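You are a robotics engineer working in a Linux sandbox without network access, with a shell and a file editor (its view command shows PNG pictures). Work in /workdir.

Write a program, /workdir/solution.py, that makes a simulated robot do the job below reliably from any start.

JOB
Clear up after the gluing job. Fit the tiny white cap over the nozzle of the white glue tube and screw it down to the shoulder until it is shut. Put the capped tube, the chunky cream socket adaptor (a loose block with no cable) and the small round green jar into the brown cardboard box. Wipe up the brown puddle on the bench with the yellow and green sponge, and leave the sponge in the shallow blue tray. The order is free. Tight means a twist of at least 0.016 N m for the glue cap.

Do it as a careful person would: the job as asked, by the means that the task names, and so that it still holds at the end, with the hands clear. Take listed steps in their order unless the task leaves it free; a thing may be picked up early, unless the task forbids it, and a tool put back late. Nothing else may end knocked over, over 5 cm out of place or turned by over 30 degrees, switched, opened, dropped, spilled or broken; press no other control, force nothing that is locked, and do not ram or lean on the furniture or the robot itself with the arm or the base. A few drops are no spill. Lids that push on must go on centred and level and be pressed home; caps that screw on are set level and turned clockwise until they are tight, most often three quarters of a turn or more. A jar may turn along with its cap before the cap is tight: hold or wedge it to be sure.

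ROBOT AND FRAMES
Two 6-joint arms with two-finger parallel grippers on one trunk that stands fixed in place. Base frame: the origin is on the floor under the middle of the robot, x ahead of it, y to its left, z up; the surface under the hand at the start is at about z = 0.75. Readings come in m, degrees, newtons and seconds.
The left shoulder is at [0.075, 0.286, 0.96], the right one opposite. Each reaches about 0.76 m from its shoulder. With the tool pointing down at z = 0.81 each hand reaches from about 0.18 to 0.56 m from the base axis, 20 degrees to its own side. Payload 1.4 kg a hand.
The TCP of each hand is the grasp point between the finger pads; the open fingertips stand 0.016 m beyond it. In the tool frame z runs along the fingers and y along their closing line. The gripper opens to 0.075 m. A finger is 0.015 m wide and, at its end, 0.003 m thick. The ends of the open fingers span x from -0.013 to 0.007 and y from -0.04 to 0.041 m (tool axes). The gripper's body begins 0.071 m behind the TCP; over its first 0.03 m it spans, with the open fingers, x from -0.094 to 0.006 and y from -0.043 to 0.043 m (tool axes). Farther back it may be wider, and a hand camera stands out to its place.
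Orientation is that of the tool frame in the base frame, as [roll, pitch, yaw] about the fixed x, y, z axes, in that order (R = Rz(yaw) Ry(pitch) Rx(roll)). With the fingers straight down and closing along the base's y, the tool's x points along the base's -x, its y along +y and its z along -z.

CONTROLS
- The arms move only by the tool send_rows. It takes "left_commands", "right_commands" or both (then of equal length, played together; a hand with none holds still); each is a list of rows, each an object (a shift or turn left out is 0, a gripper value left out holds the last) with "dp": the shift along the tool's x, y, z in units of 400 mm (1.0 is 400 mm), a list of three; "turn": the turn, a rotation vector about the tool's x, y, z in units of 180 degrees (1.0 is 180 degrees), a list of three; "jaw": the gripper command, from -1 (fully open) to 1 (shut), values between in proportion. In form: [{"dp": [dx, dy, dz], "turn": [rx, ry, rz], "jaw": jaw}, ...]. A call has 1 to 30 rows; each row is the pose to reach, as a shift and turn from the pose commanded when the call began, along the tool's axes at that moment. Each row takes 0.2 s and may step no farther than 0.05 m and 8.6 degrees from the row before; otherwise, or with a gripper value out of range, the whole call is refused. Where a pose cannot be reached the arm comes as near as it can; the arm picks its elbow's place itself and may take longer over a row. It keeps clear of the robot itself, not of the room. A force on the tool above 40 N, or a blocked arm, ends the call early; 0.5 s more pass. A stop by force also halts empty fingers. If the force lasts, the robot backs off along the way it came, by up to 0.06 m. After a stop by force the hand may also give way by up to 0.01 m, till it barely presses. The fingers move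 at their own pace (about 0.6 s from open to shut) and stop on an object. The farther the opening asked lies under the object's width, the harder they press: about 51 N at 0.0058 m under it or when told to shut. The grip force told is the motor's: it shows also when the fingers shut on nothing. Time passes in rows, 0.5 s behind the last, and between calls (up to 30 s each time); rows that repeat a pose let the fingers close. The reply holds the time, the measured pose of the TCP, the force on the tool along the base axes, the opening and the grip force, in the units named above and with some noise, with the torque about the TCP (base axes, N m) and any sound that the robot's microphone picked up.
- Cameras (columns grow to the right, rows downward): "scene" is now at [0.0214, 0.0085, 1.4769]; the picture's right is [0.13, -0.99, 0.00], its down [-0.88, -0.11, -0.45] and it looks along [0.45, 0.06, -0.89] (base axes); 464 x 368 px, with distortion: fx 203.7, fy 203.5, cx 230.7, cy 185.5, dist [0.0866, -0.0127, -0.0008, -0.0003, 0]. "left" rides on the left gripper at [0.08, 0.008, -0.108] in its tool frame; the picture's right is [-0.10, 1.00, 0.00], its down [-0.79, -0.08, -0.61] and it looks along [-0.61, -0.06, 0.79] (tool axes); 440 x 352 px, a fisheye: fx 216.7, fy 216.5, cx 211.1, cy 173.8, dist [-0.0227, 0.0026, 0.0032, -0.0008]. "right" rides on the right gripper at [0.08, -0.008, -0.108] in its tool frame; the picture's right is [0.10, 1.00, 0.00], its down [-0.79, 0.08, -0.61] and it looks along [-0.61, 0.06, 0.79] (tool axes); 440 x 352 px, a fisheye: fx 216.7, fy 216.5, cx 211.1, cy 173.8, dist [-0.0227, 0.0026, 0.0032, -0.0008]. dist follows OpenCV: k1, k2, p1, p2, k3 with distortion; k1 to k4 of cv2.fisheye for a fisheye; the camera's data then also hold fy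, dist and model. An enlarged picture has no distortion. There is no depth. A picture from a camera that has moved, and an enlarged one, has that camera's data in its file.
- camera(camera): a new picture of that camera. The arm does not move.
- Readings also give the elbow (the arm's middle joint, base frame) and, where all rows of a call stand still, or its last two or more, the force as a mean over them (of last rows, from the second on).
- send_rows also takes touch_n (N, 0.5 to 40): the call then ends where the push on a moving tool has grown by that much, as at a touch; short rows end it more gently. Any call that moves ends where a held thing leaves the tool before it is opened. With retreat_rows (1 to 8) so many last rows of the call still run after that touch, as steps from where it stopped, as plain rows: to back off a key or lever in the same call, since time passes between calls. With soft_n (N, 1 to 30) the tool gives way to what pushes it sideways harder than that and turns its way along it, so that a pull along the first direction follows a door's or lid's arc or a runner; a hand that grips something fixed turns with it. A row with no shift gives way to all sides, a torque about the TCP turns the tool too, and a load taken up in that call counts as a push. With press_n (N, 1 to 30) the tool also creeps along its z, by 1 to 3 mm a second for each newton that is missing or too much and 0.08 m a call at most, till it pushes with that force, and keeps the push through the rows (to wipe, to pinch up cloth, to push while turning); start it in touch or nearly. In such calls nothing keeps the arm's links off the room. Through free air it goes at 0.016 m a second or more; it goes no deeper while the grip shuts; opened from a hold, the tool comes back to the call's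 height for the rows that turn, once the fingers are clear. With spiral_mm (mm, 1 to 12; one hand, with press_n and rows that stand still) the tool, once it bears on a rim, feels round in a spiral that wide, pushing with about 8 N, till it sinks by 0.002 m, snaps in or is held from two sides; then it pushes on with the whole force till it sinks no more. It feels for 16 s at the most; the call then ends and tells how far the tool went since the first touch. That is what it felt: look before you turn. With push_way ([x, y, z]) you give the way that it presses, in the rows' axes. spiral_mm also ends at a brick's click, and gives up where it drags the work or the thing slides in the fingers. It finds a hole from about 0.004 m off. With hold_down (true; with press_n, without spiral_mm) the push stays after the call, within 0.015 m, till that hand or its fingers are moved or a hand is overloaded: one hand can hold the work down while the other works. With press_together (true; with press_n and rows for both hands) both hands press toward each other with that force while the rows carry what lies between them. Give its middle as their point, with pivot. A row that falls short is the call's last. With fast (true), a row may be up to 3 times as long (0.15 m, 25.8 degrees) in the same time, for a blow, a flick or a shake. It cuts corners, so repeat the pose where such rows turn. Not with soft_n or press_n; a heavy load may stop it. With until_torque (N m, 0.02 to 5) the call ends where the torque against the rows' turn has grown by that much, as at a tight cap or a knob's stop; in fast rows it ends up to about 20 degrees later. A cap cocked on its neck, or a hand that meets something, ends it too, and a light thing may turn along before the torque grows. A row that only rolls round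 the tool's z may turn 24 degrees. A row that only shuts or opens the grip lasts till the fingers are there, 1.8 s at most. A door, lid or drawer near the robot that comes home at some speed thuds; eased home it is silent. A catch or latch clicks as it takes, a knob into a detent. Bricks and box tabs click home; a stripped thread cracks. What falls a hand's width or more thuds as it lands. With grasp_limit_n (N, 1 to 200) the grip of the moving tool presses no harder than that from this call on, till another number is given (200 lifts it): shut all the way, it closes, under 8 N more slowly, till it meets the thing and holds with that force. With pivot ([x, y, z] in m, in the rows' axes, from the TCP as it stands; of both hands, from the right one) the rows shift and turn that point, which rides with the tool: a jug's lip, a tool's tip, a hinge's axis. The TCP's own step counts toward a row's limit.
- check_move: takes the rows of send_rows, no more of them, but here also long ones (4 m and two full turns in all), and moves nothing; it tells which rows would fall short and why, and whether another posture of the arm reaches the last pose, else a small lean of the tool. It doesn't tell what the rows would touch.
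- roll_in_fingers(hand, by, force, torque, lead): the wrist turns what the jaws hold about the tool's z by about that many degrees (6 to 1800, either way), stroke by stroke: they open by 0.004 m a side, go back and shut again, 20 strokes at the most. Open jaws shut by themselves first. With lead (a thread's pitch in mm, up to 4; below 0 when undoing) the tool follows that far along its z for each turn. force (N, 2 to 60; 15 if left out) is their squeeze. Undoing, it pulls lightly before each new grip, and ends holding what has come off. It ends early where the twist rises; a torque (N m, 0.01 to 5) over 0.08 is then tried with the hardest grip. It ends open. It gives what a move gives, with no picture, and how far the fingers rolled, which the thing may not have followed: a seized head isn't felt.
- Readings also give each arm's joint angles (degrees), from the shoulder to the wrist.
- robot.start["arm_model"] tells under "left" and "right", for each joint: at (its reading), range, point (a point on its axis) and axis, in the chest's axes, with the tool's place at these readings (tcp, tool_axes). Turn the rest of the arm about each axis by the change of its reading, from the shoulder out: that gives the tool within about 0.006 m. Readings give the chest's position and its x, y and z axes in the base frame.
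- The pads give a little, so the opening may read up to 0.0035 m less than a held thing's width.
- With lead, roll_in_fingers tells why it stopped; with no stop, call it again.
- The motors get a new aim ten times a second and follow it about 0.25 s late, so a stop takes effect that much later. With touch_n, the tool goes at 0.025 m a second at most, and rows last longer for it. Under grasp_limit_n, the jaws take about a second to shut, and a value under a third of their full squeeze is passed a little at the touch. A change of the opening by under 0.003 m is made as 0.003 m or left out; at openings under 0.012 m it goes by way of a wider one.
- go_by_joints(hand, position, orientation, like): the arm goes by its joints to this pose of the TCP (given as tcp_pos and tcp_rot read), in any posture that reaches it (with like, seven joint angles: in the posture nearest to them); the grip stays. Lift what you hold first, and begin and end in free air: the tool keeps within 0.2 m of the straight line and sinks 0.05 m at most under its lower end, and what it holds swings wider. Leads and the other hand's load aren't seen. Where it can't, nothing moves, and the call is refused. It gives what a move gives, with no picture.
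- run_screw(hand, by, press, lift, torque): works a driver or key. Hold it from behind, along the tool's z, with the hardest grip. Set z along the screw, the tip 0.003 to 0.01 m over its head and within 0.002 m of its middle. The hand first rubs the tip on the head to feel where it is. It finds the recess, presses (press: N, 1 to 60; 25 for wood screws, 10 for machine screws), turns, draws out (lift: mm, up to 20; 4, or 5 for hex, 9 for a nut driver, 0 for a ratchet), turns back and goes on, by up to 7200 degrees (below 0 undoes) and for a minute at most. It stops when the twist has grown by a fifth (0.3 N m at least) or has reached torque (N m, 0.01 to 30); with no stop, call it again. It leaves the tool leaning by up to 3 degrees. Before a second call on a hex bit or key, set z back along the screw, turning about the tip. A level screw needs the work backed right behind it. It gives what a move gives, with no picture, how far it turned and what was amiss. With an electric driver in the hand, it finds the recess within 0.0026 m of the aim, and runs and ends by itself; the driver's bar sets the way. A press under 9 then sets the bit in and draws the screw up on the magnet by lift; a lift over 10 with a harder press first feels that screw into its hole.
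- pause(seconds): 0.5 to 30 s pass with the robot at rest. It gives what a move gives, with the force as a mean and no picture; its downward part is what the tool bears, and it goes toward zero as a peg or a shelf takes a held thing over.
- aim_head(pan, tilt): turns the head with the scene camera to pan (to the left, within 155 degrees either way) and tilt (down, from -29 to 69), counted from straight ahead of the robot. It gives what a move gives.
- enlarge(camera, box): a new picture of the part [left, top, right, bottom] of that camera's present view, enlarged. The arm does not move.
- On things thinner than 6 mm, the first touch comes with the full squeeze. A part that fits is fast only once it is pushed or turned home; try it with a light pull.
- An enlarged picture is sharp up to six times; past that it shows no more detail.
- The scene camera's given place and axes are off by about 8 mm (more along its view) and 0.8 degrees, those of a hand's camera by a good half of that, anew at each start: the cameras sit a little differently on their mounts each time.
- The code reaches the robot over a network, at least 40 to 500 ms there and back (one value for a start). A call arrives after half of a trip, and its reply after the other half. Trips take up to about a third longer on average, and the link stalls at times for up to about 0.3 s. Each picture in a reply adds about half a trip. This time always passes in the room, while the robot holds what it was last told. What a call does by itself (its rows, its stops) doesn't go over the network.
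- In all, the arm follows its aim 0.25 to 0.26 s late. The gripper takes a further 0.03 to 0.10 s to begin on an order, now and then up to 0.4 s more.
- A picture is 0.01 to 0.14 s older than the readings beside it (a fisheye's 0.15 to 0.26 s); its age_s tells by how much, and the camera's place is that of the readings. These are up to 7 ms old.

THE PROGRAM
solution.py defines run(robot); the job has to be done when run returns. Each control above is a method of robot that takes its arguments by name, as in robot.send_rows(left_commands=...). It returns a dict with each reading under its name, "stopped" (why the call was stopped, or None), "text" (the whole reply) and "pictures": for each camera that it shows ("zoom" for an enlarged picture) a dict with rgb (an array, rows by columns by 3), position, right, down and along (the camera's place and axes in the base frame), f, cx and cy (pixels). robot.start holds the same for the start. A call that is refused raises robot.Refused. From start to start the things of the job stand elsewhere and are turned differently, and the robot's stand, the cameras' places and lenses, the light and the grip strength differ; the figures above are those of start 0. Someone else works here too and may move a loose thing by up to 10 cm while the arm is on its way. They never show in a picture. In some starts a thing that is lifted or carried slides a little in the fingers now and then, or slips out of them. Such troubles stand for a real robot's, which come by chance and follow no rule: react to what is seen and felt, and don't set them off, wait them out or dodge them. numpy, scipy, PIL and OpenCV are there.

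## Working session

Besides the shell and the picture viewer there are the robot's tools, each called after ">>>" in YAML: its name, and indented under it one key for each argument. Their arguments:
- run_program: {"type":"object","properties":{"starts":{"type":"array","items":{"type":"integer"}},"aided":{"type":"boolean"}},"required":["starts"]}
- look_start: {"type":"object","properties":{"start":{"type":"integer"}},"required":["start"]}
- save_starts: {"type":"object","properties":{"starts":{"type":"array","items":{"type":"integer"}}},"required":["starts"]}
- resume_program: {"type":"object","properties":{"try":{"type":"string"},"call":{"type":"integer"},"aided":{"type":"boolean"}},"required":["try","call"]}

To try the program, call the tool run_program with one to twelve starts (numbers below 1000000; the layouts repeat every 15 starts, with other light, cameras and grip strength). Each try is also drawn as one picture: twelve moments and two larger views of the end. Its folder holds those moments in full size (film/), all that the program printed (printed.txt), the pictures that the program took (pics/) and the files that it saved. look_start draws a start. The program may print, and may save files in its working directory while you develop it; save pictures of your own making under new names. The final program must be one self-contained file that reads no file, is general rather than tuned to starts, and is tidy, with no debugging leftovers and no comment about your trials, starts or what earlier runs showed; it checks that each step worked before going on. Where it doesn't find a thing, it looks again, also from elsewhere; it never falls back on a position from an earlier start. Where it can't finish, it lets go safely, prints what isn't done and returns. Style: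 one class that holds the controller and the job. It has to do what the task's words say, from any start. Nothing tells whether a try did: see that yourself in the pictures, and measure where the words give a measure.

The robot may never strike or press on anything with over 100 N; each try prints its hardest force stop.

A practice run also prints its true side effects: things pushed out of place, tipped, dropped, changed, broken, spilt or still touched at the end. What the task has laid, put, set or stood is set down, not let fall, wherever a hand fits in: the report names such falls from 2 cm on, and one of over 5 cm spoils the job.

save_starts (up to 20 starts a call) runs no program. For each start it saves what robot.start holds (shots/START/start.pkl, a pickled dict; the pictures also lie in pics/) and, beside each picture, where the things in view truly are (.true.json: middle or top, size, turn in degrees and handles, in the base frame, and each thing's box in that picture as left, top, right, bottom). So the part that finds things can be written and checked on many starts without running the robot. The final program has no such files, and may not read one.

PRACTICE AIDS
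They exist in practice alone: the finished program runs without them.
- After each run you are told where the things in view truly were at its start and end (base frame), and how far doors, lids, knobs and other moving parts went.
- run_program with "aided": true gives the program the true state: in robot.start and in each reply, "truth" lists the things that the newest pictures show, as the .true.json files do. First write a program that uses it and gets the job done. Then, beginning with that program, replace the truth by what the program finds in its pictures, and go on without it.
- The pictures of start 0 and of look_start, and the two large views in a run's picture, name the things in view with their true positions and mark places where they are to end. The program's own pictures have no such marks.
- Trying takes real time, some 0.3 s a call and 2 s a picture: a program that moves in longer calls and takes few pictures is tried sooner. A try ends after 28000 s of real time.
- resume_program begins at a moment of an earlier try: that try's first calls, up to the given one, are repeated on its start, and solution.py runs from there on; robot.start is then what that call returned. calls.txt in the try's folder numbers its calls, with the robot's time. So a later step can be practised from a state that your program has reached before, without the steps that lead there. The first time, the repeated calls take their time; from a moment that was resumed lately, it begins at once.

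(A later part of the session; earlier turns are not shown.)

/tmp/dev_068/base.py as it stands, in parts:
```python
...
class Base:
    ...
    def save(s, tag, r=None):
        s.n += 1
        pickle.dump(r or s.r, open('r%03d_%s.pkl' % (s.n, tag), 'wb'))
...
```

View /tmp/end068_0.png

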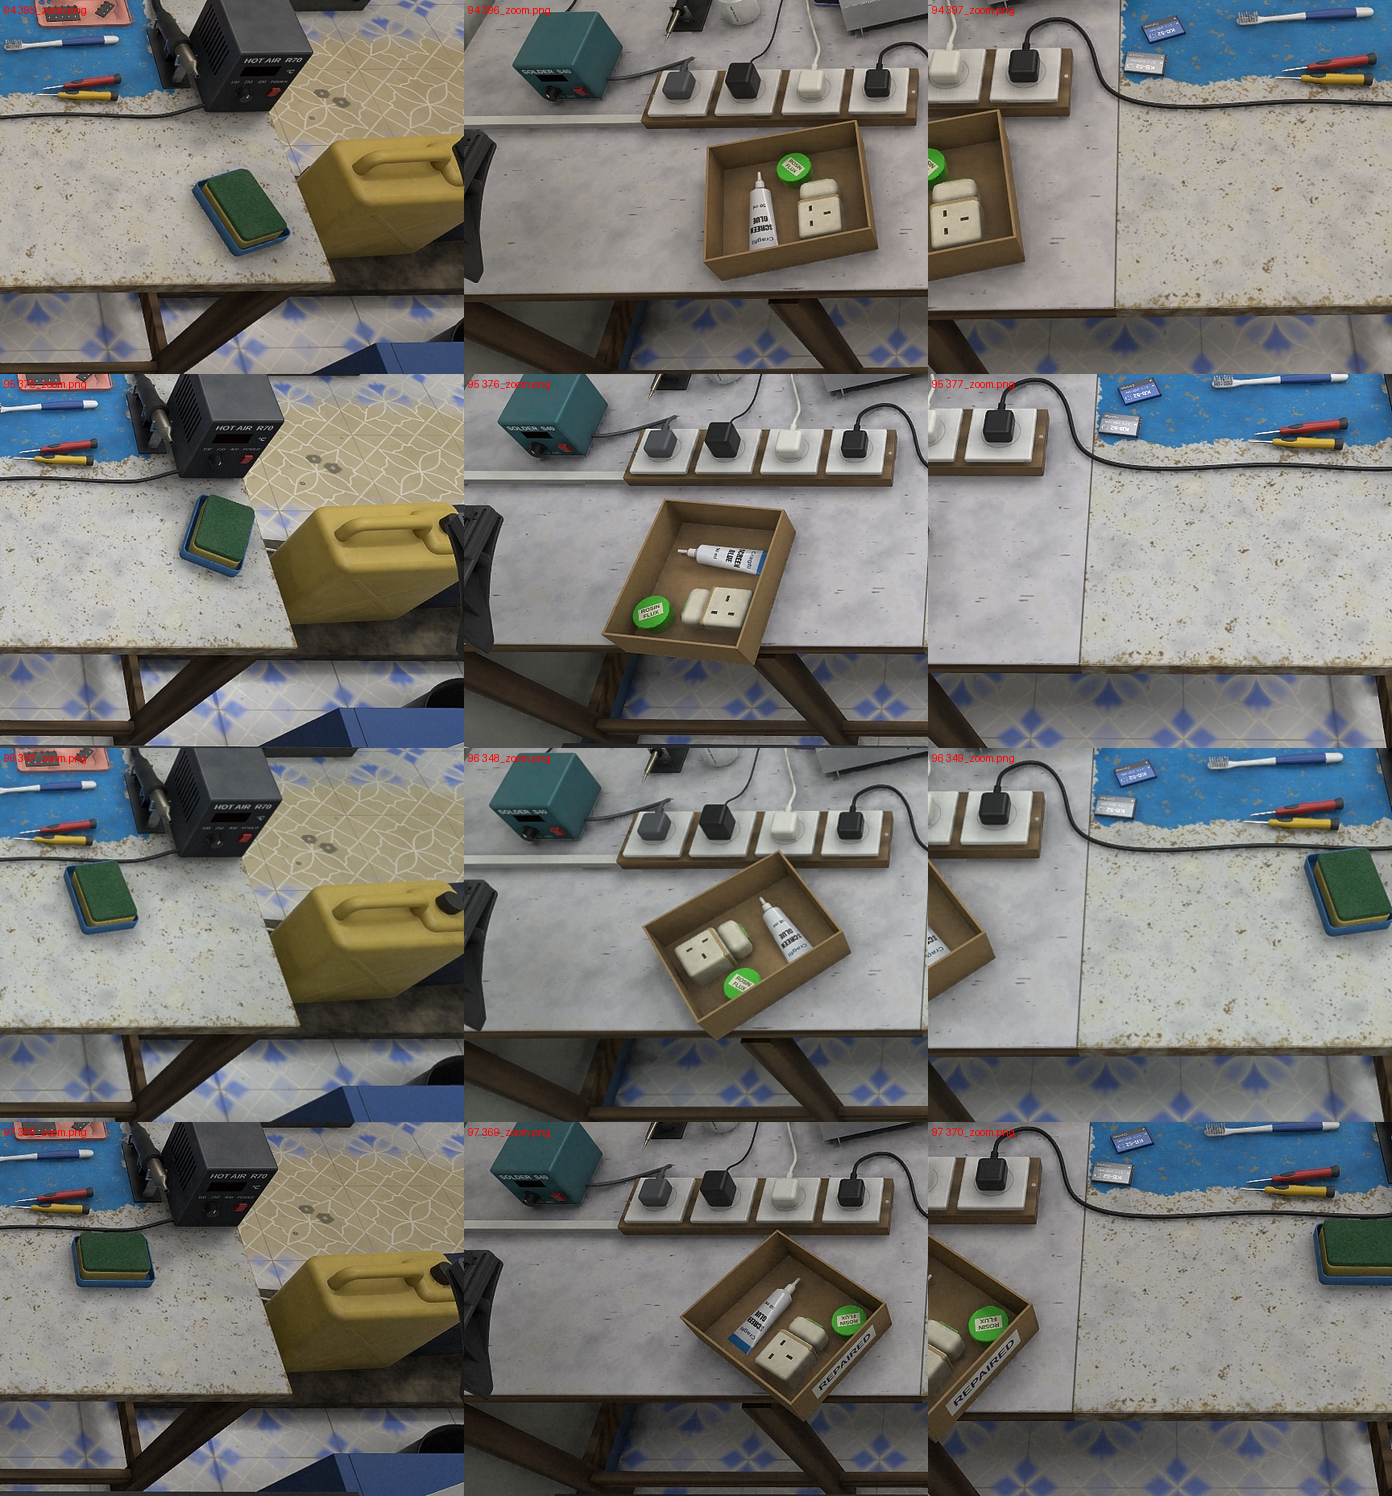

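View /tmp/end068_1.png

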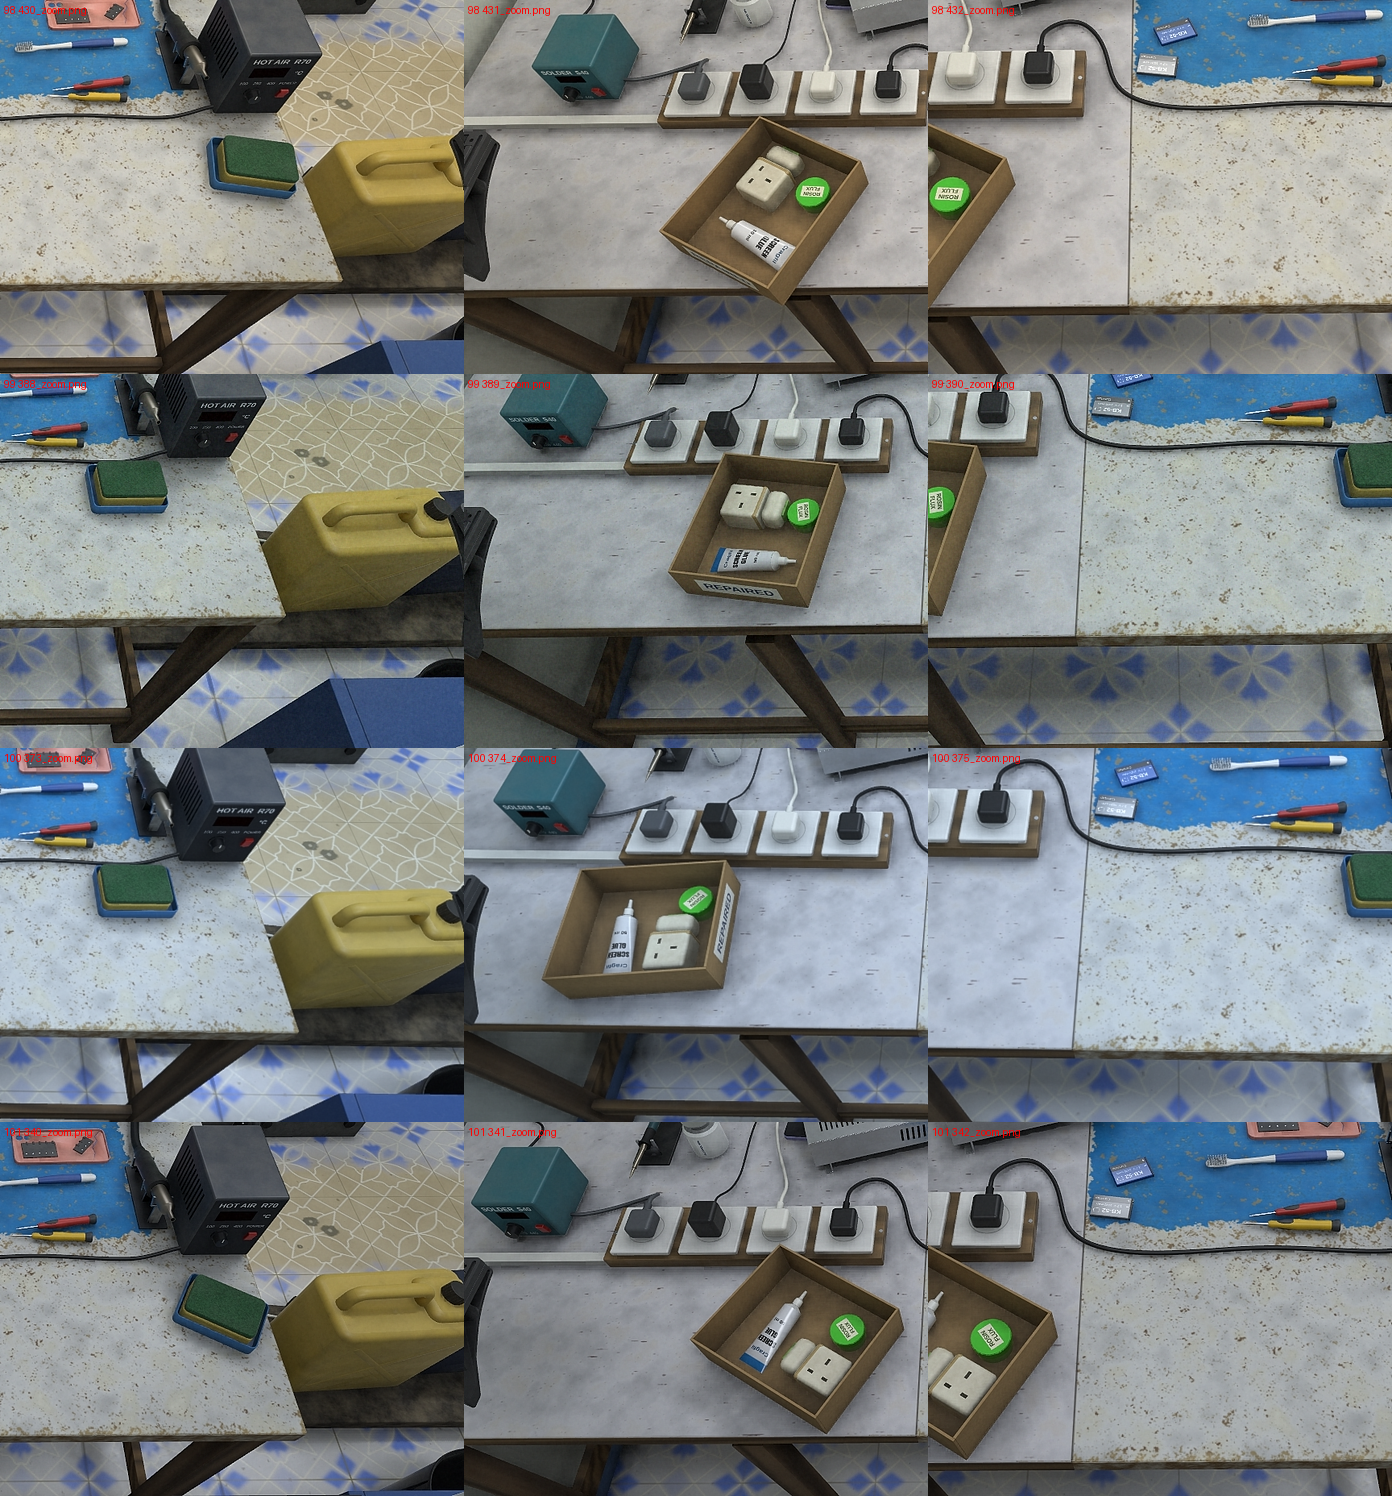

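View /tmp/end068_2.png

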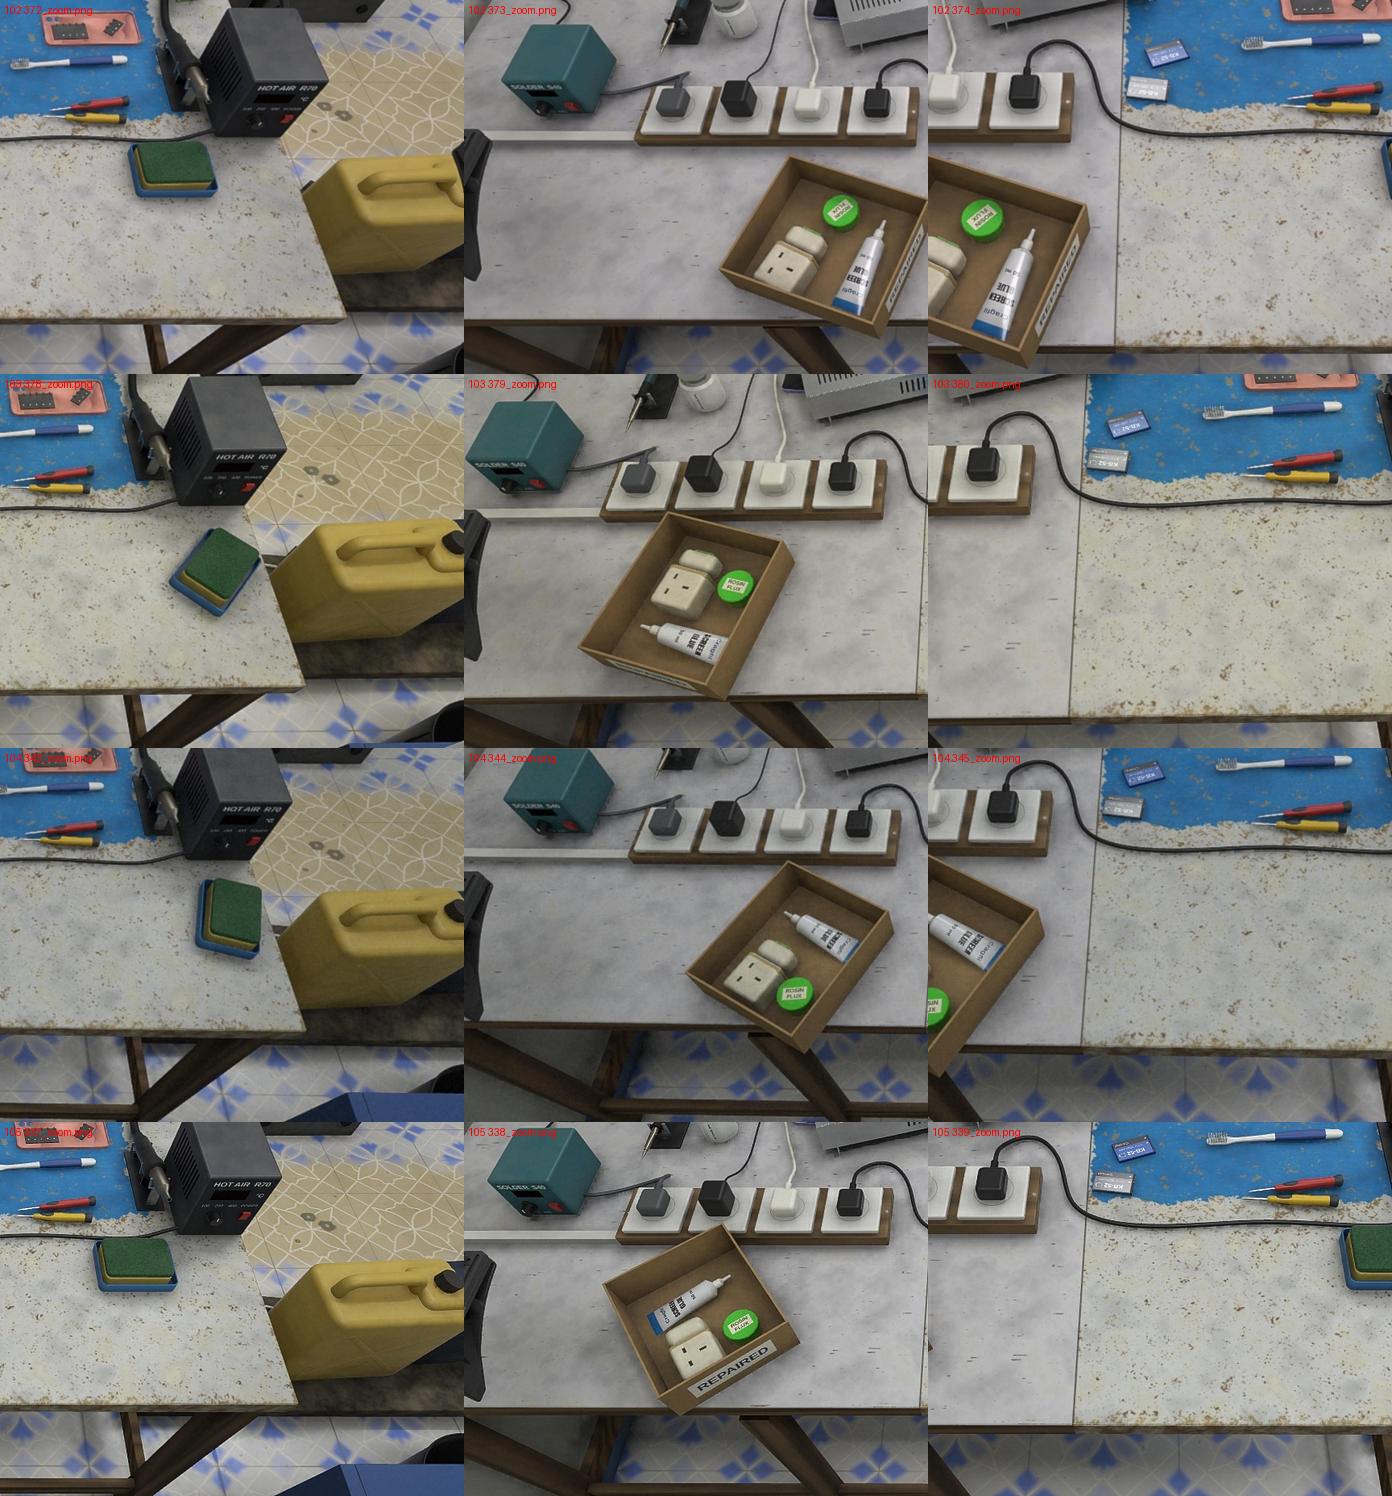

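```bash
cd /workdir; for s in 98 102 103; do echo "== $s"; grep -n -i "stop\|left the" runs/068_start$s/calls.txt | cut -c1-200 | head; done; head -3 runs/068_start100/calls.txt; python3 - <<'E'
from PIL import Image, ImageDraw
import glob
def surveys(s):
    fs=[f for f in sorted(glob.glob(f'runs/068_start{s}/pics/*_zoom.png')) if Image.open(f).size==(464,374)]
    return fs
for s in (98,100,102,103): print(s,[f.split('/')[-1][:3] for f in surveys(s)])
E
```

```text
== 98
== 102
== 103
1 2.6 s send_rows
2 3.5 s go_by_joints
3 5.8 s send_rows
98 ['008', '009', '010', '029', '030', '031', '084', '086', '087', '114', '115', '116', '307', '308', '309', '335', '336', '337', '362', '363', '364', '376', '377', '378', '403', '404', '405', '430', '431', '432']
100 ['008', '009', '010', '028', '029', '030', '080', '081', '082', '112', '113', '114', '292', '293', '294', '319', '320', '321', '346', '347', '348', '373', '374', '375']
102 ['008', '009', '010', '028', '029', '030', '080', '081', '082', '108', '109', '110', '291', '292', '293', '317', '318', '319', '346', '347', '348', '372', '373', '374']
103 ['008', '009', '010', '030', '031', '032', '083', '084', '085', '110', '111', '112', '138', '139', '140', '324', '325', '326', '351', '352', '353', '378', '379', '380']
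```

```bash
cd /workdir; python3 - <<'E'
from PIL import Image, ImageDraw
import glob
def surveys(s):
    return [f for f in sorted(glob.glob(f'runs/068_start{s}/pics/*_zoom.png')) if Image.open(f).size==(464,374)]
rows=[(98,2,range(3,9)),(100,1,range(0,6)),(102,0,range(0,6)),(103,2,range(1,7))]
M=Image.new('RGB',(280*6,226*4))
for i,(s,k,r) in enumerate(rows):
    fs=surveys(s)
    for j,n in enumerate(r):
        f=fs[3*n+k]
        im=Image.open(f).convert('RGB').resize((280,226)); ImageDraw.Draw(im).text((4,4),f'{s} {f.split("/")[-1]}',fill=(255,0,0))
        M.paste(im,(280*j,226*i))
M.save('/tmp/seq068.png')
E
```

```text
(no output)
```

View /tmp/seq068.png

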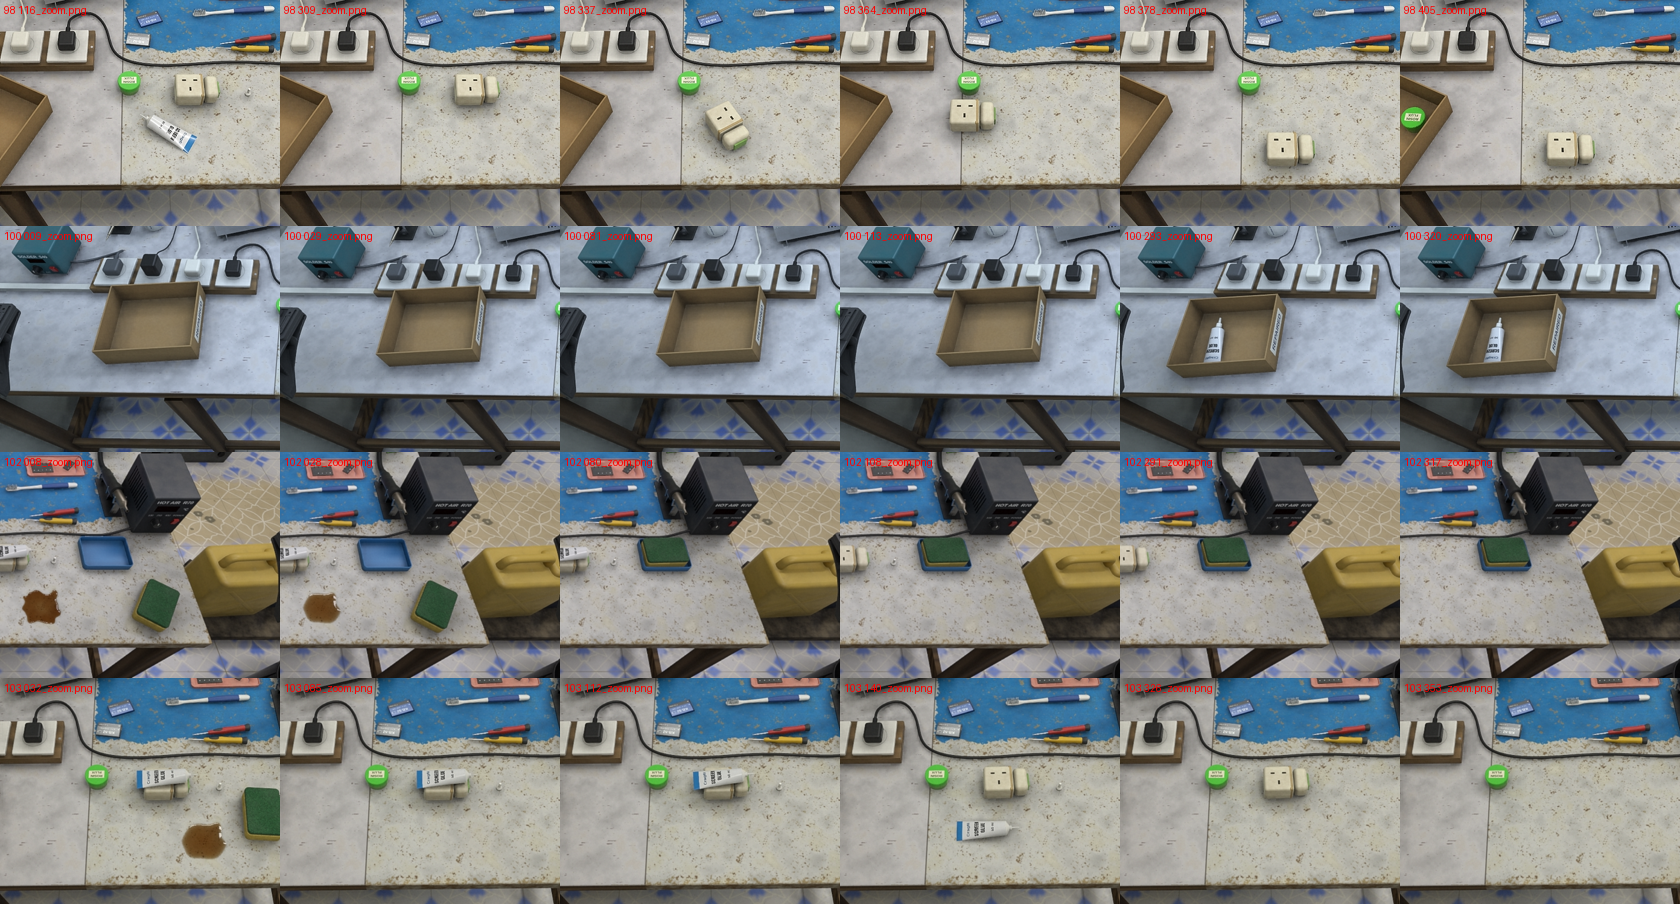

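```bash
cd /workdir; ls runs/068_start100/pics | grep png | awk -F_ '$1>=255 && $1<=294' | tr '\n' ' '; echo; ls runs/068_start102/pics | grep png | awk -F_ '$1>=291 && $1<=348' | tr '\n' ' '; python3 - <<'E'
from PIL import Image, ImageDraw
import glob
def pics(s,a,b): return [f for f in sorted(glob.glob(f'runs/068_start{s}/pics/*.png')) if a<=int(f.split('/')[-1][:3])<=b]
fs=pics(100,262,294)[-8:]+pics(102,293,348)
M=Image.new('RGB',(280*6,226*((len(fs)+5)//6)))
for n,f in enumerate(fs):
    im=Image.open(f).convert('RGB').resize((280,226)); ImageDraw.Draw(im).text((4,4),f'{f.split("/")[1][9:]} {f.split("/")[-1]}',fill=(255,0,0))
    M.paste(im,(280*(n%6),226*(n//6)))
M.save('/tmp/seq068b.png')
E
```

```text
263_zoom.png 264_zoom.png 279_left.png 283_left.png 292_zoom.png 293_zoom.png 294_zoom.png 
291_zoom.png 292_zoom.png 293_zoom.png 297_zoom.png 301_zoom.png 308_zoom.png 317_zoom.png 318_zoom.png 319_zoom.png 324_zoom.png 327_zoom.png 337_left.png 346_zoom.png 347_zoom.png 348_zoom.png 
```

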